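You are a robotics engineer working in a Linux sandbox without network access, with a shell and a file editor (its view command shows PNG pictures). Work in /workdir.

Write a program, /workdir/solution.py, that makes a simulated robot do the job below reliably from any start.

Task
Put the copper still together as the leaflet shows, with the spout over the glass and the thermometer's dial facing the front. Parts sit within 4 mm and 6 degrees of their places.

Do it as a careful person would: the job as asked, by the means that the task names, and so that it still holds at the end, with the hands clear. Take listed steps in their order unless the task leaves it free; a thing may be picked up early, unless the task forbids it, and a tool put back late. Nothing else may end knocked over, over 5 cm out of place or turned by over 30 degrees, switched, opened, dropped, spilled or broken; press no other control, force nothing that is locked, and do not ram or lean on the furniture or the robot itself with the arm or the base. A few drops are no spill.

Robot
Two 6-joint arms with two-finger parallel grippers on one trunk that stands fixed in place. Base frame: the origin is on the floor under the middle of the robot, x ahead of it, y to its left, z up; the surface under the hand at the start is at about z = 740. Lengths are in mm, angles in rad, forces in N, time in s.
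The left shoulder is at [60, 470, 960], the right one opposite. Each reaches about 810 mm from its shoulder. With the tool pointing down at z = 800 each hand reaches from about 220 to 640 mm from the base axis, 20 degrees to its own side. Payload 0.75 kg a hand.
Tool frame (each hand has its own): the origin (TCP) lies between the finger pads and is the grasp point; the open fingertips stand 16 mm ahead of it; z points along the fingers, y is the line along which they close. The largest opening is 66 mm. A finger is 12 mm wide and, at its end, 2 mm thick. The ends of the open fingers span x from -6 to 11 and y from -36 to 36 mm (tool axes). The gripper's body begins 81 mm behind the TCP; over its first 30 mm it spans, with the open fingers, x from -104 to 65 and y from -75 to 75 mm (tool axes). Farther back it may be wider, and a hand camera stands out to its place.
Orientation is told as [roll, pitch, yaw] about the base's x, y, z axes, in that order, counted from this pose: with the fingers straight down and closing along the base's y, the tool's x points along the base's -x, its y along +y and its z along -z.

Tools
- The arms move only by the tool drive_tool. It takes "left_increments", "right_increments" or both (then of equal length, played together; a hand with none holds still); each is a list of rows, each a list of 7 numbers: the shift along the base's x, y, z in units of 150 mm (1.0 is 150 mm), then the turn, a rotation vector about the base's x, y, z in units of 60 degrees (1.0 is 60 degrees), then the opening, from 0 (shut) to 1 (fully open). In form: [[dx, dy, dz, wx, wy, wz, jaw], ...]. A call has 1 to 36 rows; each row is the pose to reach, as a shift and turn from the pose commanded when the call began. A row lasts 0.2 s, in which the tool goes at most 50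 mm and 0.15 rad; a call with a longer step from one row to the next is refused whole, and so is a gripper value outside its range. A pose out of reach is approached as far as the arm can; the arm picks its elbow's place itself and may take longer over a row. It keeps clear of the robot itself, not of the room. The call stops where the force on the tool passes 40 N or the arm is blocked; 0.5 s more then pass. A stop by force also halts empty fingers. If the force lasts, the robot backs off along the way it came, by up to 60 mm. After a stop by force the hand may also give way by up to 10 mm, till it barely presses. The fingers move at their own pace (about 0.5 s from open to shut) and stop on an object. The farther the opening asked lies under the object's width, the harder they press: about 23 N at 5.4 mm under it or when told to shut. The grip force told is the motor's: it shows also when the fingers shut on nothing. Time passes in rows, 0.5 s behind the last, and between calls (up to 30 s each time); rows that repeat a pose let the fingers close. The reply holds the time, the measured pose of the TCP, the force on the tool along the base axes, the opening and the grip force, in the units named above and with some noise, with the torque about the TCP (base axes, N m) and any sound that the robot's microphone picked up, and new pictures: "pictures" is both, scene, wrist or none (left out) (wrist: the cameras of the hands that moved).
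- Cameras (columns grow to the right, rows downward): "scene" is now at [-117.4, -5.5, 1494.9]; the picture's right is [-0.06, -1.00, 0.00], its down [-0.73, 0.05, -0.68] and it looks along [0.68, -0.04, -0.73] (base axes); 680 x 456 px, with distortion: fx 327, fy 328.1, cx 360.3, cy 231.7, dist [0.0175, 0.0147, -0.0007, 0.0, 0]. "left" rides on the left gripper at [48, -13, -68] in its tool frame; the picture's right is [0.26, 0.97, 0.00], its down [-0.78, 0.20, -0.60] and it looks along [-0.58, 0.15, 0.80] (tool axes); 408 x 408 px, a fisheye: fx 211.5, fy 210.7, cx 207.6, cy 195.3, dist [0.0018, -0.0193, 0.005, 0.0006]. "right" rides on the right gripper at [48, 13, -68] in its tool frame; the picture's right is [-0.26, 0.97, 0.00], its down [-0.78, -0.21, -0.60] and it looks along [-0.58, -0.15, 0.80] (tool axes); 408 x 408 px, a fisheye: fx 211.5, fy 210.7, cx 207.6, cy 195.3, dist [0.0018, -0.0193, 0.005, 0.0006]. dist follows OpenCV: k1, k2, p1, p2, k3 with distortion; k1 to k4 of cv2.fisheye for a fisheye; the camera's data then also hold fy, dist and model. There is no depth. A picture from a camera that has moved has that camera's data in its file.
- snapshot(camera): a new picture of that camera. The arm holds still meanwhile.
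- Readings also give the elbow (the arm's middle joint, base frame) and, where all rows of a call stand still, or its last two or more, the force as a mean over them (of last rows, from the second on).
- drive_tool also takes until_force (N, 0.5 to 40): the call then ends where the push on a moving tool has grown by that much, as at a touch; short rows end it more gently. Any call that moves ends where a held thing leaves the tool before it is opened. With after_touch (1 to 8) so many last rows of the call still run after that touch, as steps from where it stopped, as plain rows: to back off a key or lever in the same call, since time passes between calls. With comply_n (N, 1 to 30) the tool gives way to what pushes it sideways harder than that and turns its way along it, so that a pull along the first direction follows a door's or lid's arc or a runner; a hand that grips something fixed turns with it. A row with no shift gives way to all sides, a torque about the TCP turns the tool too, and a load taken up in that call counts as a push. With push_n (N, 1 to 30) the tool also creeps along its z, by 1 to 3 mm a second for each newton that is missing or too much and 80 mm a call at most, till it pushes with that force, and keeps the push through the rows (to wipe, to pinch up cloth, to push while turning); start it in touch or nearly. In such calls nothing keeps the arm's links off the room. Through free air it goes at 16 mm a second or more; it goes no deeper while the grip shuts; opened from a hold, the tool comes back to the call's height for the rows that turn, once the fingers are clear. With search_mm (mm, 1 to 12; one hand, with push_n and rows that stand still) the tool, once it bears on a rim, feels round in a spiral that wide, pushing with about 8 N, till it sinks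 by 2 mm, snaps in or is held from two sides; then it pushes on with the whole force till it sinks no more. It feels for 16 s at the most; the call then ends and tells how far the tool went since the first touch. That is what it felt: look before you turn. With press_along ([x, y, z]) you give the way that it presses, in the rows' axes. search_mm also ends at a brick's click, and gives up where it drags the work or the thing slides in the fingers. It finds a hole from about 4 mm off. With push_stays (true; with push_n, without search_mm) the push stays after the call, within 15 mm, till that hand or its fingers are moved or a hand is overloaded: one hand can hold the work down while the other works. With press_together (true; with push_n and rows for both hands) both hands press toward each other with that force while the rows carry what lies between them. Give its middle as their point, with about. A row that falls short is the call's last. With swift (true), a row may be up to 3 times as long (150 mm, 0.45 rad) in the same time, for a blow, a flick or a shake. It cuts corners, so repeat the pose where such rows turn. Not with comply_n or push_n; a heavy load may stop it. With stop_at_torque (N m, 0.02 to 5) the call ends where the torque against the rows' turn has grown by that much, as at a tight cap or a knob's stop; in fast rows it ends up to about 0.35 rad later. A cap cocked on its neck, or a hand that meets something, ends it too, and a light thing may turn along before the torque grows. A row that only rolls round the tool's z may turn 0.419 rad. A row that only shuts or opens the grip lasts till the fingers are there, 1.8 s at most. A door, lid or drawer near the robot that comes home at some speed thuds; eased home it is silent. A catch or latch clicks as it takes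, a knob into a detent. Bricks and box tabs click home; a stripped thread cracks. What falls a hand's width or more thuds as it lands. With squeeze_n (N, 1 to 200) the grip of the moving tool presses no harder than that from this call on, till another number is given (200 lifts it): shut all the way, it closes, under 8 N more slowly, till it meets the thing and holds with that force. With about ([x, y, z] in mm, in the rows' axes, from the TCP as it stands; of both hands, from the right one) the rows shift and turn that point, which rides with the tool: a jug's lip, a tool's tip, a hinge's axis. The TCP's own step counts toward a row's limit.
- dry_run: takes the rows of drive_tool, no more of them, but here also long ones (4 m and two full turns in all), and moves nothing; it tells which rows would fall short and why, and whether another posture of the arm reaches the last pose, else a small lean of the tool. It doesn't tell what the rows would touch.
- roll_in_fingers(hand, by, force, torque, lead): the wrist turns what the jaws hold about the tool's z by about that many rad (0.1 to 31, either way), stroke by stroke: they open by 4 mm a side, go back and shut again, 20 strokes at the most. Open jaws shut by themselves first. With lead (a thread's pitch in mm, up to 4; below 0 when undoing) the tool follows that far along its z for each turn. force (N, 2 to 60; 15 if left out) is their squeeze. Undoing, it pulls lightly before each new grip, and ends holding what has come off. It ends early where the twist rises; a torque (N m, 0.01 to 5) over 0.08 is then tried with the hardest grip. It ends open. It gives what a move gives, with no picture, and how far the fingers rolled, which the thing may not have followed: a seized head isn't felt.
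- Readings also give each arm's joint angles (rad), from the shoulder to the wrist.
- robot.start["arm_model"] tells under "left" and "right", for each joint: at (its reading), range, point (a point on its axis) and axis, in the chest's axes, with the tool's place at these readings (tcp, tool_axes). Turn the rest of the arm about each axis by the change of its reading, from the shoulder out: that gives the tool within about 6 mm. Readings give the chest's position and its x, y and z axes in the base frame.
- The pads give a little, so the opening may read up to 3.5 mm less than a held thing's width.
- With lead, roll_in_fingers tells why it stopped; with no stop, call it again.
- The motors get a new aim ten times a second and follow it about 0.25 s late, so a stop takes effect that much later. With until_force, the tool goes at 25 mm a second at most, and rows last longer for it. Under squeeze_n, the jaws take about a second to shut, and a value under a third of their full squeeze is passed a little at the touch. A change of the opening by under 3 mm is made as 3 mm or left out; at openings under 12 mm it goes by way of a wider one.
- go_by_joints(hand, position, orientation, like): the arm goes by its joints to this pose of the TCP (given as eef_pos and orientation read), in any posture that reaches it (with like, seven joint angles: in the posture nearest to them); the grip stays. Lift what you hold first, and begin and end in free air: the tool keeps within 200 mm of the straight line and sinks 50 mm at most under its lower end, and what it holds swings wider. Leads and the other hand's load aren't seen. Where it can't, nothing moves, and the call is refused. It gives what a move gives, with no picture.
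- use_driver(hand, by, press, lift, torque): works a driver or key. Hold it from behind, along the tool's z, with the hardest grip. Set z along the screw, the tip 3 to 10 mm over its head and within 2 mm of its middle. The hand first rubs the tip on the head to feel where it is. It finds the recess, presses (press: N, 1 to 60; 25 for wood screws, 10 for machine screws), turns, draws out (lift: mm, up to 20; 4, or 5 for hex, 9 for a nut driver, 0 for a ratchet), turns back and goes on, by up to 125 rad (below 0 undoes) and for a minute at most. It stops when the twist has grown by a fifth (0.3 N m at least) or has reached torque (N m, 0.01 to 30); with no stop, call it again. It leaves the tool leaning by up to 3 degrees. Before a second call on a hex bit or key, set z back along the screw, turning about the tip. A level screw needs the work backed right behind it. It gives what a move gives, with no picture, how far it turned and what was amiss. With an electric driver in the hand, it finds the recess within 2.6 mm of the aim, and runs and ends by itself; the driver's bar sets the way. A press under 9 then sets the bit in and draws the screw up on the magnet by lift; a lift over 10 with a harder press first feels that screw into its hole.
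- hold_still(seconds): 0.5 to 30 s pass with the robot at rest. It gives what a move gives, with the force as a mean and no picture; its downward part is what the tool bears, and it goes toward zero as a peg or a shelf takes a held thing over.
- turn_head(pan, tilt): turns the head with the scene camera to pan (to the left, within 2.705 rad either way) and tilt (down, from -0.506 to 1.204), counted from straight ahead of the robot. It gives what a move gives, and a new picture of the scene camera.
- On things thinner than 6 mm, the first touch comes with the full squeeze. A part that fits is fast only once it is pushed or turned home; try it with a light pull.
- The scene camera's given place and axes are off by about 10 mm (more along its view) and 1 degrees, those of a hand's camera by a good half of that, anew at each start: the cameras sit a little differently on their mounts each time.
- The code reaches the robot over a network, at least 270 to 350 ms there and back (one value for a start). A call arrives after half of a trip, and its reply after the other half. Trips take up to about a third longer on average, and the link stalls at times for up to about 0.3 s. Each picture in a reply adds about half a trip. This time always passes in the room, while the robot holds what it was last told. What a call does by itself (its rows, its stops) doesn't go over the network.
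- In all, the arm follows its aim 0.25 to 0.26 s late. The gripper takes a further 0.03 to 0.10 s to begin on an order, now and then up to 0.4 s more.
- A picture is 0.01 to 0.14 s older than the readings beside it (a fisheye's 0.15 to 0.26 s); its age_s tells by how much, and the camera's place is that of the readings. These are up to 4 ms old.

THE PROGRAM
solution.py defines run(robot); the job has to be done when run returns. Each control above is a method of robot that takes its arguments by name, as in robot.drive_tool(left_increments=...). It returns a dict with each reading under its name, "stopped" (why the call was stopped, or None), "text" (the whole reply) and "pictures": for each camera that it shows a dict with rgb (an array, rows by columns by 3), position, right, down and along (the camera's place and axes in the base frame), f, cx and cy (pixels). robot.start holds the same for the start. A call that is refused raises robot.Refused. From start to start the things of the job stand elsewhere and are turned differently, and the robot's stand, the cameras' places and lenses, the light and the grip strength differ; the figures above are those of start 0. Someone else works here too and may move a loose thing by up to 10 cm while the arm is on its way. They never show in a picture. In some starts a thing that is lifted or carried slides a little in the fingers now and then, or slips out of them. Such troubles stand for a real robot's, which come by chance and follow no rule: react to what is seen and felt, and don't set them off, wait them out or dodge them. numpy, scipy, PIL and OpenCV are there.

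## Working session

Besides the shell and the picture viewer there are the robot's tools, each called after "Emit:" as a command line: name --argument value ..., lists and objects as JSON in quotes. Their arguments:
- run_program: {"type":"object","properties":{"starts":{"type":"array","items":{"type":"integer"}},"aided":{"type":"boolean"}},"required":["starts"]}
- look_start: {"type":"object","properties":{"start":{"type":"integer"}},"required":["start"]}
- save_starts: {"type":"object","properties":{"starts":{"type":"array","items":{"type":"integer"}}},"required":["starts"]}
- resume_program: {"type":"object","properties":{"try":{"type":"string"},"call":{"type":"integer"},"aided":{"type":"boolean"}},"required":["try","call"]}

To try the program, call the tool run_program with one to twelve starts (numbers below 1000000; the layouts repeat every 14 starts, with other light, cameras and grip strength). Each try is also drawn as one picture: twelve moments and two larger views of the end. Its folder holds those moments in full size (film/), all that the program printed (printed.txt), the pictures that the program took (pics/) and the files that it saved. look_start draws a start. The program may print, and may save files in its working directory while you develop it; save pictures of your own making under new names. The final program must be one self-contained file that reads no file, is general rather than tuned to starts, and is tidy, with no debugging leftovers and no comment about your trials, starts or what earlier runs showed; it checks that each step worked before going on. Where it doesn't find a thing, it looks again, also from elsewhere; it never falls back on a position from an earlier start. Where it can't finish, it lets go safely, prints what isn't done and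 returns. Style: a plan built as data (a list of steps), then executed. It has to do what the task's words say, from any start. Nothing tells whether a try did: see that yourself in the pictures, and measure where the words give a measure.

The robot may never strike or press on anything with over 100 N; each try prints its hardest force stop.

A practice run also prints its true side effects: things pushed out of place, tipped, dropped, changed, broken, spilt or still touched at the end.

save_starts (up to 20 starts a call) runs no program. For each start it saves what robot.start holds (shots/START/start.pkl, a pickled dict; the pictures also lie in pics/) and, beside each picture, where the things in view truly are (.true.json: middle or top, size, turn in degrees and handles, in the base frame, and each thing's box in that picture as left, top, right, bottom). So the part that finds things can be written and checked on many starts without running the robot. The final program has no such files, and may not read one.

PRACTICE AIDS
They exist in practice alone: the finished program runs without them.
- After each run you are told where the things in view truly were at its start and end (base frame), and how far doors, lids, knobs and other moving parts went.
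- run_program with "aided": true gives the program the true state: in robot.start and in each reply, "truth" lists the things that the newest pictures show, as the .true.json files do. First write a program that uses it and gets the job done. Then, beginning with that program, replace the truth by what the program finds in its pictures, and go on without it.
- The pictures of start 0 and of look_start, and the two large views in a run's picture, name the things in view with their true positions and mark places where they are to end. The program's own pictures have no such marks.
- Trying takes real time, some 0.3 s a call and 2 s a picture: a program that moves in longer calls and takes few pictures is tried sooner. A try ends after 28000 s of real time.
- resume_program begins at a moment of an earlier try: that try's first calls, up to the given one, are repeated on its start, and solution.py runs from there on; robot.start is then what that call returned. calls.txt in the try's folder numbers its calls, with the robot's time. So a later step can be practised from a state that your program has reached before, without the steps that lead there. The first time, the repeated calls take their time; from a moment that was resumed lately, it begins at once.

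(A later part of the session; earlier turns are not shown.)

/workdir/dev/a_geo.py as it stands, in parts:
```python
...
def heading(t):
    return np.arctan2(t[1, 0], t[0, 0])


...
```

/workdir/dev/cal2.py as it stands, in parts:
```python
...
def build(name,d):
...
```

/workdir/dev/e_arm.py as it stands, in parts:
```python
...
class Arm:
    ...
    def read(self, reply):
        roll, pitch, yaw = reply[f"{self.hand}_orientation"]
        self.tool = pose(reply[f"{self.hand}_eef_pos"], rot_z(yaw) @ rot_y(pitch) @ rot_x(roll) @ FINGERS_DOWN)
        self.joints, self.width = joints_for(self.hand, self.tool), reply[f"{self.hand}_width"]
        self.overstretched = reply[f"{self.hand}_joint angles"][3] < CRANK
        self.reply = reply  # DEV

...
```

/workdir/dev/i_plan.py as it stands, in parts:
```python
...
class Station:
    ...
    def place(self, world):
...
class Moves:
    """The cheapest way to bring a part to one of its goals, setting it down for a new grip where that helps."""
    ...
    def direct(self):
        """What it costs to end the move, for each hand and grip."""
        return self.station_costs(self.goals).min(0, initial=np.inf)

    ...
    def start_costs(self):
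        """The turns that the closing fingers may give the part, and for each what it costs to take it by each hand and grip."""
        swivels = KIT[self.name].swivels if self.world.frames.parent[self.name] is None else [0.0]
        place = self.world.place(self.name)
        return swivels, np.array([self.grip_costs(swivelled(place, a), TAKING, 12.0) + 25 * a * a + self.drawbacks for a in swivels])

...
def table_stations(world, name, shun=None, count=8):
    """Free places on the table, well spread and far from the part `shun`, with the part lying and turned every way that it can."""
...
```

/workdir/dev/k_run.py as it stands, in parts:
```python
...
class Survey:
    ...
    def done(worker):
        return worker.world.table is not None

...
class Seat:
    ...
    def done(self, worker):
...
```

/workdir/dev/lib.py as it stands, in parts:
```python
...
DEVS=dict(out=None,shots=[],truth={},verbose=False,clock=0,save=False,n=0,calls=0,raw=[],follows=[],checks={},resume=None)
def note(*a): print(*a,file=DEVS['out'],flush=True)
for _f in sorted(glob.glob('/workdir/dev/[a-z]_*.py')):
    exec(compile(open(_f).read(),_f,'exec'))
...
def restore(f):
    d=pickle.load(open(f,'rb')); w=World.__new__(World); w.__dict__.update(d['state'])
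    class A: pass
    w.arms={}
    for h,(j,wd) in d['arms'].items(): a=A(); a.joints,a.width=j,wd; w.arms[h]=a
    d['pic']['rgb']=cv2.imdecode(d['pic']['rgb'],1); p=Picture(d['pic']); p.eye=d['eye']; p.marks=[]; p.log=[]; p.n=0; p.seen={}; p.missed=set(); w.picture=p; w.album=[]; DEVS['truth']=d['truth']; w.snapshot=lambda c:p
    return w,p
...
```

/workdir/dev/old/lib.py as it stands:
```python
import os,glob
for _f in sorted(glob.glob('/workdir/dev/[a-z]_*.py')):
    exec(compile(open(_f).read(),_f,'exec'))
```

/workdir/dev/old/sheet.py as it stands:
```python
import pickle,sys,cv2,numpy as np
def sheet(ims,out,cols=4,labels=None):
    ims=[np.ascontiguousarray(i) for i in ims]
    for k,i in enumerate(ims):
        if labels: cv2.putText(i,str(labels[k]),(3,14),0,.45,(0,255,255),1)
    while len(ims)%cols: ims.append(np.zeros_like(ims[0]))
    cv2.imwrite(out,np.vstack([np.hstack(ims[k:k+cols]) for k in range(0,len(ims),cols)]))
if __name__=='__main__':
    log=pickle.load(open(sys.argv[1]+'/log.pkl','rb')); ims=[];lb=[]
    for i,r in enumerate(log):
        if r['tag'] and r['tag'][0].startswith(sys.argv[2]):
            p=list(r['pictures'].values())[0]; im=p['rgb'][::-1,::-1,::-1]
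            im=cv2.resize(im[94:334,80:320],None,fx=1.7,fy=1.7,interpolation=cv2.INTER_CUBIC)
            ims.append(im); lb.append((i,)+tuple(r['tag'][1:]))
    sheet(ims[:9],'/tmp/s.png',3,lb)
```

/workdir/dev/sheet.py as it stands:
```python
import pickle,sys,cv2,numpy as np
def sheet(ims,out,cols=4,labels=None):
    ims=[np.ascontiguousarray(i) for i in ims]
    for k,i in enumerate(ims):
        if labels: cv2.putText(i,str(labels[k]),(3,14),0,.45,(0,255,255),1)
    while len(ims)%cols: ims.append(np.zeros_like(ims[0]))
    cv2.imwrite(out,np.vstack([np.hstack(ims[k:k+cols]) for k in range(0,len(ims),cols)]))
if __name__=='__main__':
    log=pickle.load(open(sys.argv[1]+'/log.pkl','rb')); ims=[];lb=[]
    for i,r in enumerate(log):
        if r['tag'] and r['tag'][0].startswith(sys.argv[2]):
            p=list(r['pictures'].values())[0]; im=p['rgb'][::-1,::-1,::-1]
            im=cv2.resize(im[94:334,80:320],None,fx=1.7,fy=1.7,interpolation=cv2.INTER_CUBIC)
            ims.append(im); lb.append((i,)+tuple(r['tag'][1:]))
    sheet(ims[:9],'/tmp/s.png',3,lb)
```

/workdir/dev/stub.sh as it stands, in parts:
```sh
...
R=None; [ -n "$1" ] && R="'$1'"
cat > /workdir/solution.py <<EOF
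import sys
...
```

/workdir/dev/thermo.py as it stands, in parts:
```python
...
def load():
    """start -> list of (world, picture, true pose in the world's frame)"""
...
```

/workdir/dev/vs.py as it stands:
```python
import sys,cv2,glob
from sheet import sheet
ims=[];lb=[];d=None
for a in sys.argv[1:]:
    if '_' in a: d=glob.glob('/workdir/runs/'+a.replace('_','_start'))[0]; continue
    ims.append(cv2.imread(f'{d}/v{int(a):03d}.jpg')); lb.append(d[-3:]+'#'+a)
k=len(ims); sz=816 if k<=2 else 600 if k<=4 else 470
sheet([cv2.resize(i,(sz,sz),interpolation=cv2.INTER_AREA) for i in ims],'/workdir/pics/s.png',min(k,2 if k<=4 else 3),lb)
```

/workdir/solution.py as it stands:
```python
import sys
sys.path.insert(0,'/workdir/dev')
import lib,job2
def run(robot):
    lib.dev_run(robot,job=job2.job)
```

```bash
cd /workdir; cat > dev/build.py <<'EOF'
# build the self-contained program: build.py [target]
import glob,re,sys
out=[]
for f in sorted(glob.glob('/workdir/dev/[a-z]_*.py')):
    out+=[l for l in open(f).read().split('\n') if not l.rstrip().endswith('# DEV')]
s='\n'.join(out)
s=re.sub(r'\n{4,}','\n\n\n',s).strip()+'\n'
s=re.sub(r'except \(Hitch, robot.Refused\) as hitch:\n(\s+)for action',r'XXX',s)
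head=open('/workdir/dev/head.txt').read()
s=head+s
compile(s,'solution.py','exec')
assert 'note(' not in s and 'dev_' not in s and 'DEV' not in s
open(sys.argv[1] if len(sys.argv)>1 else '/workdir/solution.py','w').write(s)
print(len(s.split('\n')),'lines')
EOF
cat > dev/head.txt <<'EOF'
"""Puts the copper still together as its leaflet shows.

The parts are found by fitting models of their shapes to the edges in the pictures. One Kalman filter keeps the poses
of the parts, the cameras and the arms' errors. PLAN, at the end of the file, lists the steps; each is tried until the
pictures show that it is done.
"""

EOF
grep -n "plan head" -A 40 runs/019_start56/out.txt | cut -c1-230 | head -75
```

```text
171:  plan head: left cost 1.9 (direct 1.9) width 21 swivel 0 tilt 48
172-   #76 c201 l left 0.90/0.4 head 0.78/0.6 head [ 1.   0.6 -0.2] yaw 0.0 tilt 0.1/0
173-    approach 28: off 50.5 mm 0.4 deg [  0.4   0.2 -50.5]
174-   #77 c203 l left 0.89/0.4 head 0.69/0.7 head [ 0.9  0.5 -0.2] yaw 0.0 tilt 0.1/0
175-    approach 0: off 28.3 mm 0.2 deg [  0.5   1.  -28.3]
176-   #78 c205 l left 0.92/0.4 head 0.73/1.7 head [ 0.8  0.5 -0.2] yaw 0.0 tilt 0.1/0
177-    approach 0: off 1.5 mm 0.2 deg [ 0.7 -0.1 -1.3]
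178-    closed: width 22.0 of 21, grip off [-0.   0.  -0.3  0.2  0.   0.2]
179-   #79 c208 l head 0.70/0.5 head [ 0.5 -0.1  0.5] yaw 0.0 tilt 0.7/0
180-  to base [-85.   0. 134.] 180
181-   #80 c210 l head 0.63/1.5 hold 0.79/0.6 pot 0.73/0.8~ pipe 0.58/0.6 head [-4.   0.4  0.8] yaw 0.0 tilt 1.4/2
182-      jump pot 0.73 1.1 -> 0.91 [ 1.6  1.   0.5  4.4 -6.2  0. ]
183-   #81 c212 l head 0.69/0.9 pot 0.91/1.3~ hold 0.80/0.1 pipe 0.66/0.1 head [-4.3 -0.   1.2] yaw 0.0 tilt 0.2/0
184-    to 18 [ 0. -0. -0.] off [ 5.9 -8.1 15.1] [0.9, -1.9, 2.0] true [-86.1  -0.5 148.5] yaw 47 tilt 0
185-   #82 c214 l head 0.67/0.5 pot 0.79/1.0~ hold 0.79/0.3 pipe 0.66/0.1 head [-3.7  0.4  0.6] yaw -0.0 tilt 0.2/0
186-    to 18 [ 0. -0. -0.] off [ 0.7 -0.6 15.7] [5.7, -13.9, -1.0] true [-79.4   5.9 149.5] yaw 47 tilt 0
187-   #83 c216 l head 0.66/1.5 pot 0.84/0.6~ hold 0.78/0.3 pipe 0.69/0.2 head [-3.  -0.2  0.9] yaw 0.0 tilt 1.1/1
188-    to 6 [ 0. -0. -0.] off [ 1.7 -5.2 13.1] [3.3, -7.5, 9.5] true [-82.4   5.7 146.5] yaw 46 tilt 1
189-   #84 c219 l head 0.68/1.0 pot 0.84/0.3~ hold 0.77/0.2 pipe 0.70/0.1 head [-3.1 -0.2  0.3] yaw -0.0 tilt 0.0/2
190-    to 18 [ 0. -0. -0.] off [-0.5 -0.5 17.6] [3.6, -9.0, -3.1] true [-78.5   7.9 151.5] yaw 46 tilt 2
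191-   #85 c221 l head 0.65/1.3 pot 0.82/0.2~ hold 0.78/0.1 pipe 0.71/0.2 head [-3.7 -0.8  1. ] yaw 0.0 tilt 1.0/1
192-    to 6 [ 0. -0. -0.] off [ 1.9 -1.8 13.3] [2.4, -3.9, 8.2] true [-78.4   4.9 146.5] yaw 46 tilt 1
193-   #86 c224 l head 0.64/1.1 pot 0.85/0.1~ hold 0.76/0.1 pipe 0.69/0.1 head [-4.1 -0.7  1.5] yaw -0.0 tilt 0.4/2
194-    to 18 [ 0.8 -1.3 -0. ] off [ 0.2 -1.  13.8] [-3.7, 10.9, -2.1] true [-78.4   5.9 146.5] yaw 46 tilt 2
195-   #87 c226 l head 0.67/0.9 pot 0.85/0.4~ hold 0.78/0.1 pipe 0.73/0.1 head [-3.6 -0.   0.7] yaw -0.0 tilt 0.4/2
196-    to 18 [ 0.8 -1.3 -0. ] off [-1.2 -1.3 16. ] [3.4, -9.4, -2.3] true [-79.5   7.8 149.5] yaw 46 tilt 2
197-   #88 c228 l head 0.62/2.0 pot 0.81/0.3~ hold 0.75/0.2 pipe 0.69/0.3 head [-2.9 -1.1  0.8] yaw 0.0 tilt 0.7/3
198-    to 6 [ 0.8 -1.3 -0. ] off [ 2.7 -2.  13.1] [1.6, -2.2, 7.8] true [-78.4   4.9 146.5] yaw 45 tilt 3
199-   #89 c231 l head 0.65/2.0 pot 0.81/0.6~ hold 0.79/0.1 pipe 0.69/0.1 head [-4.3 -0.8  1. ] yaw -0.0 tilt 0.5/3
200-    to 18 [-0.8  1.3  0. ] off [-2.7  1.  17.3] [5.0, -11.3, -3.2] true [-76.6   9.  150.5] yaw 45 tilt 3
201-   #90 c233 l head 0.62/2.1 pot 0.80/0.2~ hold 0.77/0.2 pipe 0.68/0.1 head [-3.8 -0.2  1.3] yaw 0.0 tilt 0.5/3
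202-    to 6 [-0.8  1.3  0. ] off [ 2.1 -0.1 13.5] [0.8, -3.7, 8.7] true [-77.4   5.  146.5] yaw 45 tilt 3
203-   #91 c236 l head 0.66/1.7 pot 0.80/0.3~ hold 0.81/0.3 pipe 0.68/0.2 head [-3.9 -0.2  1.4] yaw -0.0 tilt 0.3/3
204-    to 18 [ 0. -0. -0.] off [ 0.8  0.3 16.6] [3.3, -6.0, -3.5] true [-77.4   6.  149.5] yaw 44 tilt 3
205-   #92 c238 l head 0.67/1.1 pot 0.78/0.3~ hold 0.82/0.1 pipe 0.69/0.2 head [-4.2 -0.3  1.6] yaw 0.0 tilt 0.4/2
206-    to 6 [ 0. -0. -0.] off [-0.2 -1.4 13.7] [0.9, -0.7, 5.7] true [-78.5   6.9 146.5] yaw 45 tilt 2
207-   #93 c241 l head 0.70/1.0 pot 0.84/0.8~ hold 0.84/0.2 pipe 0.69/0.1 head [-4.3  0.   0.9] yaw -0.0 tilt 0.5/2
208-    to 18 [ 1.6 -2.5 -0. ] off [ 0.2 -4.5 19. ] [-5.3, 11.2, -2.4] true [-82.4   5.7 152.5] yaw 44 tilt 2
209-   #94 c243 l head 0.57/1.8 pot 0.82/0.3~ hold 0.79/0.2 pipe 0.69/0.2 head [-3.9 -0.7  1.2] yaw 0.0 tilt 1.6/3
210-    to 6 [ 1.6 -2.5 -0. ] off [ 3.4 -5.6 13.2] [2.2, -8.7, 9.6] true [-81.3   3.7 146.5] yaw 44 tilt 3
211-   #95 c246 l head 0.60/1.1 pot 0.75/1.1~ hold 0.75/0.7 pipe 0.63/0.7 head [-3.4 -0.7  1.7] yaw -0.0 tilt 0.5/4
--
245:  plan head: right cost 1.3 (direct 1.3) width 21 swivel 0 tilt 40
246-   #109 c280 r righ 0.89/0.6 head 0.76/0.9 base 0.76/0.3 head [-0.7  1.4 -0.2] yaw -0.0 tilt 0.2/0
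247-    approach 28: off 52.5 mm 0.4 deg [  0.3   3.3 -52.4]
248-   #110 c282 r righ 0.90/0.6 head 0.71/1.0 base 0.90/0.5 head [-0.8  1.2 -0.2] yaw -0.0 tilt 0.3/0
249-    approach 0: off 28.1 mm 0.2 deg [  0.8   0.  -28.1]
250-   #111 c284 r righ 0.91/0.5 head 0.64/1.1 base 0.50/1.0 head [-0.9  1.1 -0.1] yaw -0.0 tilt 0.3/0
251-    approach 0: off 0.9 mm 0.2 deg [ 0.5  0.3 -0.8]
252-    closed: width 21.2 of 21, grip off [-2.1  0.  -0.1 -0.2 -0.4 -0. ]
253-   #112 c287 r head 0.65/1.5 head [-1.   0.8  0.5] yaw 0.0 tilt 1.3/0
254-  to base [-85.   0. 134.] -60
255-   #113 c289 r head 0.65/0.5 base 0.91/0.3 pot 0.79/0.5~ hold 0.71/0.3 head [-4.5  0.5  0.8] yaw 0.0 tilt 0.7/1
256-   #114 c291 r head 0.64/0.2 base 0.80/0.2~ pot 0.77/0.3~ hold 0.70/0.2 head [-4.1  1.   0.7] yaw 0.0 tilt 0.5/1
257-    to 18 [ 0.  0. -0.] off [-4.1 -1.4 15.9] [0.4, 0.0, 2.4] true [-89.3   4.3 149.5] yaw 163 tilt 1
258-   #115 c293 r head 0.64/0.3 base 0.80/0.2~ pot 0.80/0.3~ hold 0.66/0.2 head [-3.9  0.1  0.2] yaw 0.0 tilt 0.6/1
259-    to 18 [ 0.  0. -0.] off [-1.8 -1.5 16.4] [-4.4, -2.9, -1.1] true [-88.2   2.4 150.5] yaw 162 tilt 1
260-   #116 c295 r head 0.65/0.8 pot 0.82/0.2~ hold 0.80/0.3 head [-3.7  0.2  0.6] yaw 0.0 tilt 0.2/1
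261-    to 6 [ 0.  0. -0.] off [-0.5 -1.1  5.8] [0.4, -1.6, 1.6] true [-88.2   1.4 139.5] yaw 163 tilt 1
262-      jump head 0.54 1.8 -> 0.64 [-2.  -1.9  0.3 -1.   1.2  0. ]
263-   #117 c297 r head 0.64/0.7 pot 0.90/0.6~ hold 0.80/0.3 head [-3.7  0.1  0.6] yaw 0.0 tilt 0.9/1
264-    to -3.0 [ 0.  0. -0.] off [-1.2 -0.8  0.7] [0.4, -1.8, 8.7] true [-87.2   2.4 134.5] yaw 168 tilt 1
265-   #118 c300 r righ 0.90/0.4 base 0.66/0.6 pot 0.60/0.8 head 0.61/0.6 hold 0.80/0.2 pipe 0.66/0.3 head [-4.6  0.1  0.2] yaw 0.0 tilt 0.3/0
266-    released true [-87.2   1.4 134.5] yaw 168 tilt 0
267-  check glass 554.7 -15.8 mm tilt 0.2 turn 0.0 true [-420.2  -46.1    0.5] yaw 54 tilt 0
268-STEP c300 t708 put the glass in its place unsure: []
269-  check glass 554.7 -15.8 mm tilt 0.2 turn 0.0 true [-420.2  -46.1    0.5] yaw 54 tilt 0
270-  plan glass: right cost 0.1 (direct 0.1) width 39.0 swivel 0 tilt 8
271-   #119 c304 r righ 0.89/0.6 glas 0.90/0.6 buck 0.98/0.4~ glass [-7.3 -1.   0.1] yaw -0.0 tilt 0.0/0
272-    approach 28: off 51.0 mm 0.7 deg [ -1.7   1.4 -50.9]
273-   #120 c306 r righ 0.91/0.4 glas 0.80/1.0 glass [-7.2 -0.9  0.2] yaw -0.0 tilt 0.1/0
274-    approach 0: off 26.9 mm 0.3 deg [ -1.3   0.5 -26.9]
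275-   #121 c308 r righ 0.89/0.3 glas 0.75/1.0 glass [-7.1 -0.9  0.2] yaw -0.0 tilt 0.1/0
276-    approach 0: off 1.2 mm 0.4 deg [-1.2  0.  -0.1]
277-    closed: width 37.6 of 39.0, grip off [-1.2 -0.   0.2  0.  -0.2  0. ]
```

```bash
cd /workdir/dev; python vs.py 019_56 80 81; grep -n "released\|check pot" ../runs/019_start56/out.txt | head
```

```text
69:    released true [213.8  86.3   0.5] yaw 9 tilt 0
104:    released true [-84.1   0.6  16.5] yaw 55 tilt 0
124:    released true [  89.4 -179.1    0.5] yaw -176 tilt 0
147:    released true [-86.2   2.4   8.5] yaw -120 tilt 0
148:  check pot 361.6 -57.8 mm tilt 0.1 turn -82.3 true [264.6 -81.3   0.5] yaw -83 tilt 0
150:  check pot 361.6 -57.8 mm tilt 0.1 turn -82.3 true [264.6 -81.3   0.5] yaw -83 tilt 0
167:    released true [-87.1   0.4  58.5] yaw -180 tilt 0
234:    released true [238.9 -10.5   0.5] yaw 136 tilt 0
266:    released true [-87.2   1.4 134.5] yaw 168 tilt 0
286:    released true [131.3  -2.1  16.5] yaw -70 tilt 0
```

View /workdir/pics/s.png

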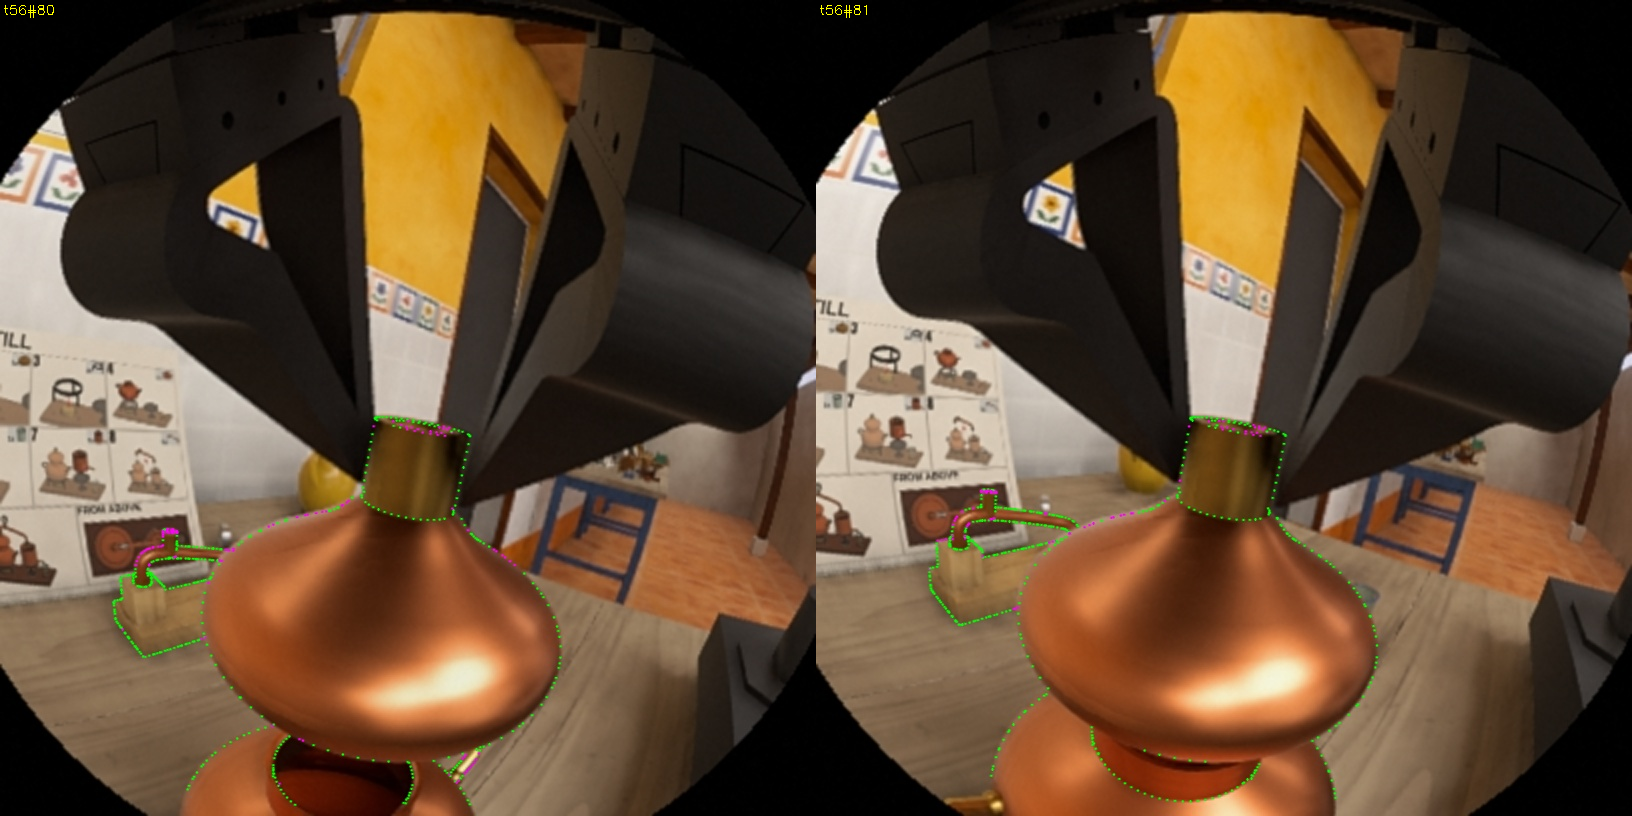

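```bash
cd /workdir; sed -n 1,100p dev/g_find.py; grep -n "set down in this grip" -B14 runs/019_start68/out.txt | cut -c1-200
```

```text
# ---------------------------------------------------------------- searching the table

TABLE_DEPTH, TABLE_WIDTH = (235.0, 900.0), 1360
GRID_STEPS = np.stack(np.mgrid[-4:5, -4:5], -1).reshape(-1, 2)
POLL_SHIFTS = np.stack(np.mgrid[-13.5:14:1.5, -13.5:14:1.5, 0:1], -1).reshape(-1, 3)


def likelihood(tones, material):
    distance = np.sum(((tones - TONES[material]) / TONE_SPREADS[material]) ** 2, -1)
    return (1 + distance / 8) ** -5.5 / np.prod(TONE_SPREADS[material])


def table_tone(picture, camera, bodies):
    """The most common tone where the table should show bare."""
    x, y = np.mgrid[250:760:17, -560:561:20].reshape(2, -1)
    points = np.c_[x, y, np.full(len(x), TABLE_Z)]
    pixels = picture.project(carry(inverse(camera), points))
    bare = picture.inside(pixels, 8) & np.isinf(cast_all(bodies, camera[:3, 3], unit(points - camera[:3, 3]))[0])
    tones = tone(picture.sample(pixels[bare]) if bare.sum() > 20 else picture.rgb[::12, ::12].reshape(-1, 3))
    tones = tones[tones[:, 0] > np.percentile(tones[:, 0], 90) - 1.5]
    return np.median(tones, 0)


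def table_corners(picture, camera):
    """The low and the high corner of the table's top."""
    strip = np.array([[350.0, -1000.0], [600.0, 1000.0]])
    bare = (Chart(picture, camera, [], strip, strip, TABLE_Z, 5).bare > 0.05).mean(0)
    low = strip[0, 1] + 5 * np.argmax(np.convolve(bare, np.ones(TABLE_WIDTH // 5), "valid"))
    return np.c_[TABLE_DEPTH, (low + 20, low + TABLE_WIDTH - 20)]


class Chart:
    """A picture laid flat on a level plane, with the odds for each material against what is known to be there."""

    def __init__(self, picture, camera, bodies, table, area, height, cell):
        self.eye, self.corner, self.height, self.cell = camera[:3, 3], area[0], height, cell
        x, y = np.meshgrid(*(np.arange(low, high, cell) for low, high in area.T), indexing="ij")
        self.pixels = picture.project(carry(inverse(camera), np.stack([x, y, np.full(x.shape, height)], -1)))
        self.tones = tone(picture.sample(self.pixels, cv2.GaussianBlur(picture.rgb, (0, 0), 0.6)))
        self.tones -= table_tone(picture, camera, bodies)
        self.bare = 0.85 * likelihood(self.tones, MATERIAL["table"]) + 0.15 * likelihood(self.tones, MATERIAL["shadow"])
        self.covered = np.zeros(x.shape, bool)
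        for shape, place in bodies:
            mask = self.mask(carry(place, shape.faces))
            materials = range(len(LOOKS)) if MATERIAL["paper"] in shape.paint else np.unique(shape.paint)
            self.bare[mask] += 2 * sum(likelihood(self.tones[mask], material) for material in materials)
            self.covered |= mask
        (x0, y0), (x1, y1) = table
        top = np.array([[(x0, y0, TABLE_Z), (x1, y0, TABLE_Z), (x1, y1, TABLE_Z), (x0, y1, TABLE_Z)]])
        self.open = picture.inside(self.pixels) & self.mask(top)

    def cells(self, points):
        scale = (self.eye[2] - self.height) / np.maximum(self.eye[2] - points[..., 2:], 5)
        flat = self.eye[:2] + (points[..., :2] - self.eye[:2]) * scale
        return np.round((flat - self.corner) / self.cell).astype(int)

    def mask(self, faces):
        image = np.zeros(self.bare.shape, np.uint8)
        for face in self.cells(faces[np.any(faces[..., 2] < self.eye[2] - 5, 1)]):
            cv2.fillConvexPoly(image, face[:, ::-1].astype(np.int32), 1)
        return cv2.dilate(image, np.ones((3, 3))) > 0

    def odds(self, material):
        odds = np.log((likelihood(self.tones, material) + 0.012) / (self.bare + 0.012))
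        return np.clip(odds, np.where(self.covered, -0.3, -1), 3) * self.open

    def stamp(self, part, place):
        """The cells that a part covers and the material that shows in each."""
        points = carry(place, part.cloud)
        order = np.argsort(-points[:, 2])
        cells = self.cells(points[order])
        first = np.unique(cells @ [1 << 16, 1], return_index=True)[1]
        return cells[first], part.paint[order[first]]

    def blurred(self, image, radius):
        return cv2.GaussianBlur(image, (0, 0), radius / self.cell)

    def roundness(self, picture):
        """How much edges of all directions gather round each cell."""
        free = self.open & ~self.covered
        layers = [picture.sample(self.pixels, cv2.GaussianBlur(layer.astype(np.float32), (0, 0), 1))[..., 0] for layer in picture.ridges]
        return np.min([self.blurred((layer - np.sum(layer * free) / (free.sum() + 1)) * free, 10) for layer in layers], 0)

    def spots(self, heat, radius, count, refuted):
        """The hottest places, about that far apart, but for those that are known to be wrong."""
        found = []
        for i, j in self.cells(np.reshape(refuted, (-1, 3))):
            cv2.circle(heat, (int(j), int(i)), int(radius / self.cell), 0, -1)
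        while len(found) < count and heat.max() > 0:
            i, j = np.unravel_index(np.argmax(heat), heat.shape)
            found.append(self.corner + self.cell * np.array([i, j]))
            cv2.circle(heat, (int(j), int(i)), int(1.2 * radius / self.cell), 0, -1)
        return found


class Search:
    """Scores poses of a part on the table by how well its colours fit a picture."""

249-    approach 28: off 52.4 mm 0.3 deg [ -1.8  -1.1 -52.3]
250-      dial marks 0.110 size 1.28 side -1.0 odds 5.3 true: dial
251-   #105 c271 r righ 0.86/0.5 HOLD! 0.13/0.4 ther 0.65/0.4 thermometer [ 7.  -2.2 -0.4] yaw 0.2 tilt 90.0/90
252-    approach 0: off 28.3 mm 0.3 deg [  1.2   0.6 -28.3]
253-      jump thermometer 0.61 1.5 -> 0.76 [-0.8 -1.8 -0.8 -2.7 -1.  -1.9]
254-      dial marks 0.113 size 1.89 side -1.0 odds 6.6 true: dial
255-   #106 c273 r righ 0.80/0.4 HOLD! 0.09/0.6 ther 0.76/0.8 thermometer [ 6.  -2.3  1.7] yaw 1.2 tilt 92.7/90
256-    approach 0: off 2.5 mm 3.4 deg [ 1.2 -0.1  2.2]
257-      dial marks 0.118 size 1.86 side -1.0 odds 8.0 true: dial
258-   #107 c275 r righ 0.81/0.4 HOLD! 0.13/0.6 ther 0.73/0.5 thermometer [ 5.9 -2.3  1.9] yaw 1.2 tilt 93.0/90
259-    approach 0: off 1.9 mm 0.4 deg [ 1.6  1.  -0.1]
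260-    closed: width 33.1 of 33.4, grip off [ 1.9 -0.   0.3 -0.1 -0.5 -0.1]
261-      dial marks 0.118 size 1.99 side -1.0 odds 9.3 true: dial
262-   #108 c278 r ther 0.71/2.4 HOLD! 0.12/0.4 thermometer [ 6.6 -2.5  0.3] yaw 0.6 tilt 87.8/90
263:HITCH the thermometer can't be set down in this grip
```

```bash
cd /workdir; sed -n 100,165p dev/g_find.py; grep -E "^(STEP|HITCH|STOP|  plan|    confirm base|  to )" runs/019_start68/out.txt | cut -c1-130 | sed -n 20,50p; cd dev; python vs.py 019_68 105 108
```

```text
    def __init__(self, picture, camera, bodies, table, part, area, height):
        self.part, self.radius = part, part.shape.radius
        self.chart = Chart(picture, camera, bodies, table, area + [[-self.radius], [self.radius]],
                           height, np.clip(self.radius / 25, 1.5, 5.0))
        self.odds = np.zeros((len(LOOKS), *self.chart.open.shape), np.float32)
        for material in np.unique(part.paint):
            self.odds[material] = self.chart.odds(material)

    def slide(self, place, reach):
        """The best score and pose within about `reach` mm of a pose."""
        cells, paint = self.chart.stamp(self.part, place)
        steps = GRID_STEPS * round(reach / self.chart.cell / 4 + 0.49)
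        some = slice(None, None, len(cells) // 400 + 1 if reach else 1)
        at = np.clip(cells[some] + steps[:None if reach else 1, None], 0, np.array(self.chart.open.shape) - 1)
        scores = self.odds[paint[some], at[..., 0], at[..., 1]].mean(1) * len(cells) * self.chart.cell ** 2
        return scores.max(), shifted(place, (*steps[np.argmax(scores)] * self.chart.cell, 0))

    def candidates(self, rests, count, refuted):
        """Scores and poses, the best first, from the likeliest few spots."""
        odds, found = np.clip(self.odds[np.unique(self.part.paint)].max(0), -0.1, 3), []
        heat = self.chart.blurred(odds, 0.45 * self.radius) - 0.8 * self.chart.blurred(odds, 1.2 * self.radius)
        for spot, rest in itertools.product(self.chart.spots(heat, self.radius, count, refuted), rests):
            places = [swivelled(rest, turn) for turn in self.part.turns(rest, 12)]
            places = [shifted(place, (*(spot - carry(place, self.part.shape.centre)[:2]), 0)) for place in places]
            found += peaks([self.slide(self.slide(place, self.radius / 2)[1], self.chart.cell) for place in places])
        return sorted(found, key=lambda trial: -trial[0])

    def spins(self, place):
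        """The best scores and poses when the part is turned on its spot."""
        return peaks([self.slide(swivelled(place, turn), 0) for turn in self.part.turns(place, 12)])


def peaks(trials):
    scores = np.array([score for score, _ in trials])
    tops = np.flatnonzero((scores >= np.roll(scores, 1)) & (scores >= np.roll(scores, -1)))
    return [trials[k] for k in tops[np.argsort(-scores[tops])[:2]]]


def votes(picture, shape, place):
    """How well the edges in a picture bear out a shape at each of the POLL_SHIFTS from a pose."""
    edges = Edges(picture, picture.camera, shape, place, [*picture.others, (shape, place)], 400)
    middles = picture.project(carry(inverse(picture.camera), place[:3, 3] + np.r_[POLL_SHIFTS, [(0, 0, 0)]]))
    return np.sum(picture.ridge(edges.pixels + (middles[:-1] - middles[-1])[:, None], edges.normal) - 0.33, 1)


def poll(pictures, part, starts, obstacles):
    """The free pose near one of the starts, turned any way, that several pictures bear out best;
    its votes, and those of its best rival."""
    core = 0.7 * part.coarse[part.coarse[:, 2] > -17]

    def tally(places):
        counts = np.array([sum(votes(picture, part.shape, place) for picture in pictures)
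                           - 1000 * (room_at(carry(place, core) + POLL_SHIFTS[:, None], 0, obstacles) < 1.5) for place in places])
        return counts.max(1), np.array([shifted(place, POLL_SHIFTS[k]) for place, k in zip(places, counts.argmax(1))])

    counts, places = tally([swivelled(place, turn) for place in starts for turn in part.turns(place, 24)])
    finer = tally([swivelled(place, turn * DEG) for place in places[np.argsort(-counts)[:8]] for turn in (-8, 8)])
    counts, places = np.r_[counts, finer[0]], np.r_[places, finer[1]]
    best = places[np.argmax(counts)]
    far, turn = np.array([gap(best, part.likest(place, best)) for place in places]).T
    return best, counts.max(), np.max(counts[(far > 8) | (turn > 45 * DEG)], initial=0)
  plan glass: right cost 0.0 (direct 0.0) width 39.0 swivel 0 tilt 0
  to base [131.3   0.   16.3] 180
STEP c223 t617 put the bucket in its place unsure: []
  plan bucket: right cost 0.8 (direct 0.8) width 21.2 swivel 0 tilt 32
  to base [55.1  0.  72.6] 0
STEP c244 t654 put the pipe in its place unsure: []
  plan pipe: right cost 1.2 (direct 1.2) width 13.3 swivel 0 tilt 16
  to base [-15.   0. 164.] 0
STEP c266 t696 put the thermometer in its place unsure: []
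  plan thermometer: right cost 25.7 (direct inf) width 33.4 swivel -14 tilt 12
HITCH the thermometer can't be set down in this grip
STEP c278 t728 put the thermometer in its place unsure: ['thermometer']
    confirm base: seen True moved 0.3 179.8 settled True [ 7.2 -1.   0.5] yaw -179.9 tilt 0.0/0
    confirm base: seen True moved 0.4 179.9 settled True [ 6.9 -0.8  0.5] yaw 0.3 tilt 0.0/0
    confirm base: seen True moved 110.8 179.8 settled True [ 64.2 -95.6   0.5] yaw -179.9 tilt 0.0/0
    confirm base: seen True moved 110.6 179.8 settled True [ 7.3 -0.9  0.5] yaw 0.2 tilt 0.0/0
    confirm base: seen False moved 0.0 0.0 settled False [ 144.5 -230.2    0.5] yaw 179.9 tilt 0.0/0
    confirm base: seen True moved 267.1 0.4 settled True [ 7.3 -1.1  0.5] yaw -179.7 tilt 0.0/0
    confirm base: seen True moved 201.4 1.1 settled True [ 109.9 -174.4    0.5] yaw 179.2 tilt 0.0/0
    confirm base: seen True moved 1.1 179.8 settled True [6.5 0.3 0.5] yaw -179.7 tilt 0.0/0
    confirm base: seen True moved 0.8 179.9 settled True [ 6.7 -0.4  0.5] yaw 0.2 tilt 0.0/0
    confirm base: seen False moved 0.4 0.2 settled False [ 6.8 -0.8  0.5] yaw 0.4 tilt 0.0/0
    confirm base: seen True moved 0.3 0.1 settled True [ 6.9 -1.2  0.5] yaw 0.5 tilt 0.0/0
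  plan thermometer: right cost 7.5 (direct 7.5) width 33.4 swivel 0 tilt 29
  to base [-55.   0. 280.] 0
STEP c378 t1084 check the whole still unsure: []
  plan twist thermometer: right cost 0.0 width 11.4 from 19 to 0
  plan twist thermometer: right cost 0.0 width 11.4 from -20 to 0
  plan twist thermometer: right cost 0.1 width 11.4 from -20 to 0
  plan twist thermometer: right cost 0.2 width 11.4 from 39 to 0
  plan twist thermometer: right cost 0.0 width 11.4 from -20 to 0
```

View /workdir/pics/s.png

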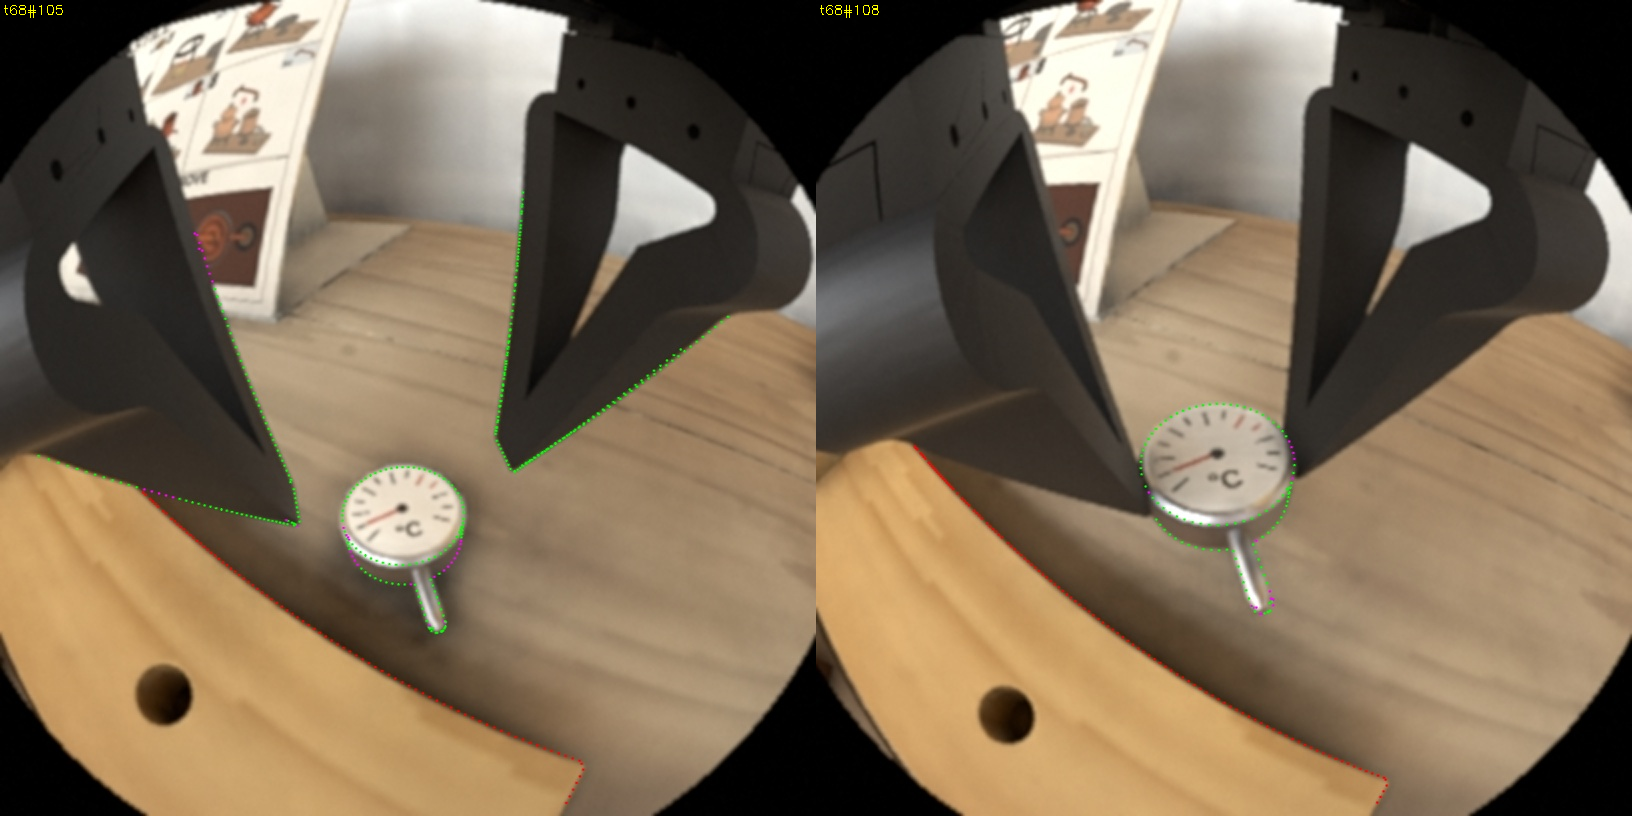

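```bash
cd /workdir/dev; cat > t42.py <<'EOF'
from lib import *
import sys
DEVS['out']=sys.stdout
w,p=restore('/workdir/runs/019_start68/w104.pkl')
step=PLAN[8]; goal=step.goals[0]
turned=[goal.turned(a, REGRIP_COST + abs(a)) for a in np.arange(-150, 181, 30) * DEG if a]
print('thermo',w.place('thermometer')[:3,3],'well',goal.place(w)[:3,3],heading(goal.place(w))/DEG,'holder',w.place('holder')[:3,3])
m=Moves(w,'thermometer',[goal]+turned,lambda:table_stations(w,'thermometer'))
sw,st=m.start_costs()
print('start min',st.min((1,2)),'finite',np.isfinite(st).sum(),'direct min',m.direct.min(1))
s,v,o=m.detours
print('values',np.sort(v)[:10],len(s), [x.local[:2,3] for x in s[::12]])
print('onward',o.min(1))
for k in np.argsort((st+o).min(0).ravel())[:6]:
    h,i=divmod(k,len(m.grips)); print(h,i,m.widths[i],st[:,h,i],o[h,i],m.drawbacks[i])
for k in np.argsort(st.min(0).ravel())[:6]:
    h,i=divmod(k,len(m.grips)); print(h,i,m.widths[i],st[:,h,i],o[h,i],m.drawbacks[i])
EOF
python t42.py; grep -n "set down in this grip" -A22 ../runs/019_start68/out.txt | cut -c1-170 | grep -v "dial marks"
```

```text
thermo [ 673.  -302.2  745.6] well [ 374.3  -67.9 1020.1] -58.63467267488325 holder [ 599.7 -248.1  740.3]
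start min [3.1 1.6 3.1] finite 153 direct min [0.5 0.3]
values [12.6 12.6 13.5 14.  14.5 14.9 14.9 14.9 14.9 14.9] 96 [array([280. ,  68.7]), array([480. ,   8.7]), array([360. , 128.7]), array([ 280. , -151.3]), array([280. , 188.7]), array([460. , 108.7]), array([580. ,   8.7]), array([560. , 108.7])]
onward [0.5 0.3]
1 1106 33.4 [4.1 inf inf] 21.586416531530084 0.8785389194520095
1 563 33.4 [4.4 9.9 inf] 21.40043292322042 1.0841556778080377
1 705 33.4 [ inf  2.1 10. ] 31.386466224482966 0.8785389194520095
1 615 33.4 [inf 2.  9.6] 31.92136868670893 0.36853891945200945
1 794 33.4 [3.1 1.6 4.2] 32.32212164532438 0.30000000000000004
1 744 33.4 [ 3.5  2.3 10.4] 31.695963486728182 0.8785389194520095
1 794 33.4 [3.1 1.6 4.2] 32.32212164532438 0.30000000000000004
1 745 33.4 [3.2 1.7 3.7] inf 0.8785389194520095
1 835 33.4 [3.1 1.7 9.6] inf 0.30000000000000004
1 655 33.4 [3.2 1.7 3.2] inf 0.36853891945200945
1 614 33.4 [inf 1.8 3.1] inf 0.36853891945200945
1 704 33.4 [inf 1.8 3.5] inf 0.8785389194520095
263:HITCH the thermometer can't be set down in this grip
264-STEP c278 t728 put the thermometer in its place unsure: ['thermometer']
266-   #109 c279 r ther 0.72/0.3 HOLD! 0.12/0.4 thermometer [ 6.  -2.3 -0. ] yaw 0.7 tilt 87.5/90
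267-   #110 c285 r righ 0.85/0.4 pipe 0.61/1.5 base 0.62/0.5 buck 0.80/0.5 pot 0.61/0.6 hold 0.72/0.4 head 0.80/0.2 TRIV! 0.05/0.0 glas 0.59/0.4 base [ 7.  -1.3  0.7] yaw
268-    confirm base: seen True moved 0.3 179.8 settled True [ 7.2 -1.   0.5] yaw -179.9 tilt 0.0/0
269-   #111 c289 l left 0.89/0.3 base 0.35/0.3 BUCK! 0.03/0.4 PIPE! 0.09/1.6 hold 0.77/0.3 POT! 0.08/0.4 TRIV! 0.16/0.5 HEAD! 0.05/0.1 base [ 7.1 -1.1  0.5] yaw -179.8 ti
270-    confirm base: seen True moved 0.4 179.9 settled True [ 6.9 -0.8  0.5] yaw 0.3 tilt 0.0/0
271-   #112 c292 r righ 0.88/0.3 base 0.71/0.4 buck 0.78/0.5 pipe 0.46/2.2 pot 0.53/0.2~ head 0.74/0.3 base [ 6.8 -1.   0.5] yaw 0.5 tilt 0.1/0
272-    confirm base: seen True moved 110.8 179.8 settled True [ 64.2 -95.6   0.5] yaw -179.9 tilt 0.0/0
273-   #113 c294 r righ 0.66/0.4 base 0.46/0.7~ PIPE! 0.11/0.6 POT! 0.02/0.3 hold 0.74/0.3 buck 0.64/1.2~ TRIV! 0.02/0.3 HEAD! 0.10/0.7 GLAS! 0.25/0.4 base [ 64.5 -95.6  
274-    confirm base: seen True moved 110.6 179.8 settled True [ 7.3 -0.9  0.5] yaw 0.2 tilt 0.0/0
275-   #114 c296 r righ 0.90/0.3 pipe 0.64/1.7 buck 0.72/1.1~ pot 0.60/0.6 TRIV! 0.23/0.2 head 0.68/0.9
276-   #115 c298 r righ 0.80/0.3 PIPE! 0.10/1.7 BASE! 0.06/0.5 BUCK! 0.07/1.2 hold 0.53/0.5 POT! 0.01/0.9 base [ 144.5 -230.2    0.5] yaw 179.9 tilt 0.0/0
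277-    confirm base: seen False moved 0.0 0.0 settled False [ 144.5 -230.2    0.5] yaw 179.9 tilt 0.0/0
278-   #116 c301 r righ 0.88/0.3 BASE! 0.21/0.6 PIPE! 0.09/0.6 BUCK! 0.01/0.3 HOLD! 0.22/0.3 POT! 0.00/0.0 HEAD! 0.17/1.2 base [ 144.5 -230.2    0.5] yaw 179.9 tilt 0.0/0
279-    confirm base: seen True moved 267.1 0.4 settled True [ 7.3 -1.1  0.5] yaw -179.7 tilt 0.0/0
280-   #117 c303 r righ 0.88/0.3 PIPE! 0.03/0.8 BASE! 0.19/0.5 BUCK! 0.06/1.7 POT! 0.17/0.6 hold 0.63/0.6 HEAD! 0.01/0.1 base [ 7.4 -1.2  0.5] yaw -179.7 tilt 0.0/0
281-    confirm base: seen True moved 201.4 1.1 settled True [ 109.9 -174.4    0.5] yaw 179.2 tilt 0.0/0
282-   #118 c305 s BURN! 0.00/0.1 TRIV! 0.00/0.1 base 0.44/0.2 base [ 6.4 -0.8  0.5] yaw 0.5 tilt 0.0/0
283-   #119 c307 r righ 0.83/0.4 pipe 0.59/1.5 buck 0.75/1.3 pot 0.53/1.2~ hold 0.58/0.4 head 0.73/0.1 TRIV! 0.02/0.2 glas 0.57/0.7 base [ 6.4 -1.2  0.6] yaw 0.9 tilt 0.1
284-    confirm base: seen True moved 1.1 179.8 settled True [6.5 0.3 0.5] yaw -179.7 tilt 0.0/0
285-   #120 c310 l left 0.83/0.4 base 0.38/0.3 BUCK! 0.06/0.5 PIPE! 0.10/0.3 hold 0.70/0.1 POT! 0.04/0.2 TRIV! 0.10/0.6 HEAD! 0.04/0.3 base [6.4 0.1 0.5] yaw -179.7 tilt 
```

```bash
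cd /workdir/runs; grep -h "released true" 01[5-9]*/out.txt | awk '{gsub(/[\[\]]/," "); if ($5>270) print $NF}' | sort -n | uniq -c; grep -h "released true" 01[5-9]*/out.txt | awk '{gsub(/[\[\]]/," "); if ($5>155 && $5<175) print "pipe",$NF}' | sort | uniq -c; cat ../dev/job2.py; grep -n "FAR =" ../dev/*.py | head -2; python - <<'EOF'
import pickle
d=pickle.load(open('/workdir/runs/019_start59/'+sorted(__import__('glob').glob('/workdir/runs/019_start59/w*.pkl'))[-1].split('/')[-1],'rb')) if 0 else None
EOF
cat /workdir/shots/0/pics/*scene*.true.json | head -c 900; ls 019_start59 | grep -v "^[vw][0-9]" | tr '\n' ' '
```

```text
      3 0
      1 2
      5 3
      5 4
      5 5
     18 6
     10 pipe 0
import lib
from lib import *
def job(robot):
    lib.run(robot); wk=DEVS['worker']; w=wk.world; DEVS['final']=True; [s.done(wk) for s in PLAN]; DEVS['final']=False
    step=PLAN[-2]
    if w.frames.parent.get('thermometer')!='base' or not PLAN[-3].done(wk): return
    g=step.goals[0]
    for k,(lean,pre) in enumerate([(3,2),(0.01,0),(3,3.5),(0.01,2),(3,2),(0.01,0),(5,2),(3,0)]):
        lib.PRELOAD=pre; goal=Station(g.parent,g.local,g.entry,g.mates,lean*DEG).turned((k%3-1)*20*DEG)
        try:
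            wk.turn_in_place('thermometer',goal); a=offs(w); w.doubt('thermometer'); ok=wk.confirm('thermometer')
            note('EXP',lean,pre,'goal yaw',(k%3-1)*20,dev_seat('thermometer'),'est',a,ok and offs(w))
            if not ok: wk.account('thermometer')
        except Hitch as h: note('HITCH',h); break
def offs(w):
    T=inverse(w.place('pipe')@WELL)@w.place('thermometer'); return f"{T[:3,3]} {np.hypot(*T[:2,3]):.1f} yaw {heading(w.frames.between('thermometer','base'))/DEG:.1f}"
../dev/b_mesh.py:24:FAR = 45.0
{"time_s": 0.0, "things": [{"name": "still base", "centre": [359.0, -82.0, 779.0], "size": [330.0, 144.0, 79.0], "yaw": 87.0, "tilt": 0, "foot_top_z": [740.0, 819.0], "box": [311, 265, 446, 323]}, {"name": "spirit burner", "centre": [326.0, 295.0, 758.0], "size": [48.0, 48.0, 36.0], "yaw": 93.0, "tilt": 0, "foot_top_z": [740.0, 776.0], "box": [216, 304, 238, 325]}, {"name": "iron trivet", "centre": [711.0, 192.0, 769.0], "size": [101.0, 108.0, 58.0], "yaw": -51.0, "tilt": 0, "foot_top_z": [740.0, 798.0], "box": [271, 198, 303, 222]}, {"name": "copper pot", "centre": [454.0, 178.0, 784.0], "size": [158.0, 118.0, 88.0], "yaw": 4.0, "tilt": 0, "foot_top_z": [740.0, 828.0], "box": [256, 237, 302, 288]}, {"name": "onion head", "centre": [617.0, 353.0, 779.0], "size": [82.0, 82.0, 78.0], "yaw": -132.0, "tilt": 0, "foot_top_z": [740.0, 818.0], "box": [211, 211, 242, 237]}, {"name": "tasting glac000.pkl c023.pkl c089.pkl c111.pkl c136.pkl c157.pkl c179.pkl c198.pkl c217.pkl c245.pkl c267.pkl c293.pkl calls.txt film film.png out.txt pics printed.txt raw.pkl solution.py start.pkl 
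```

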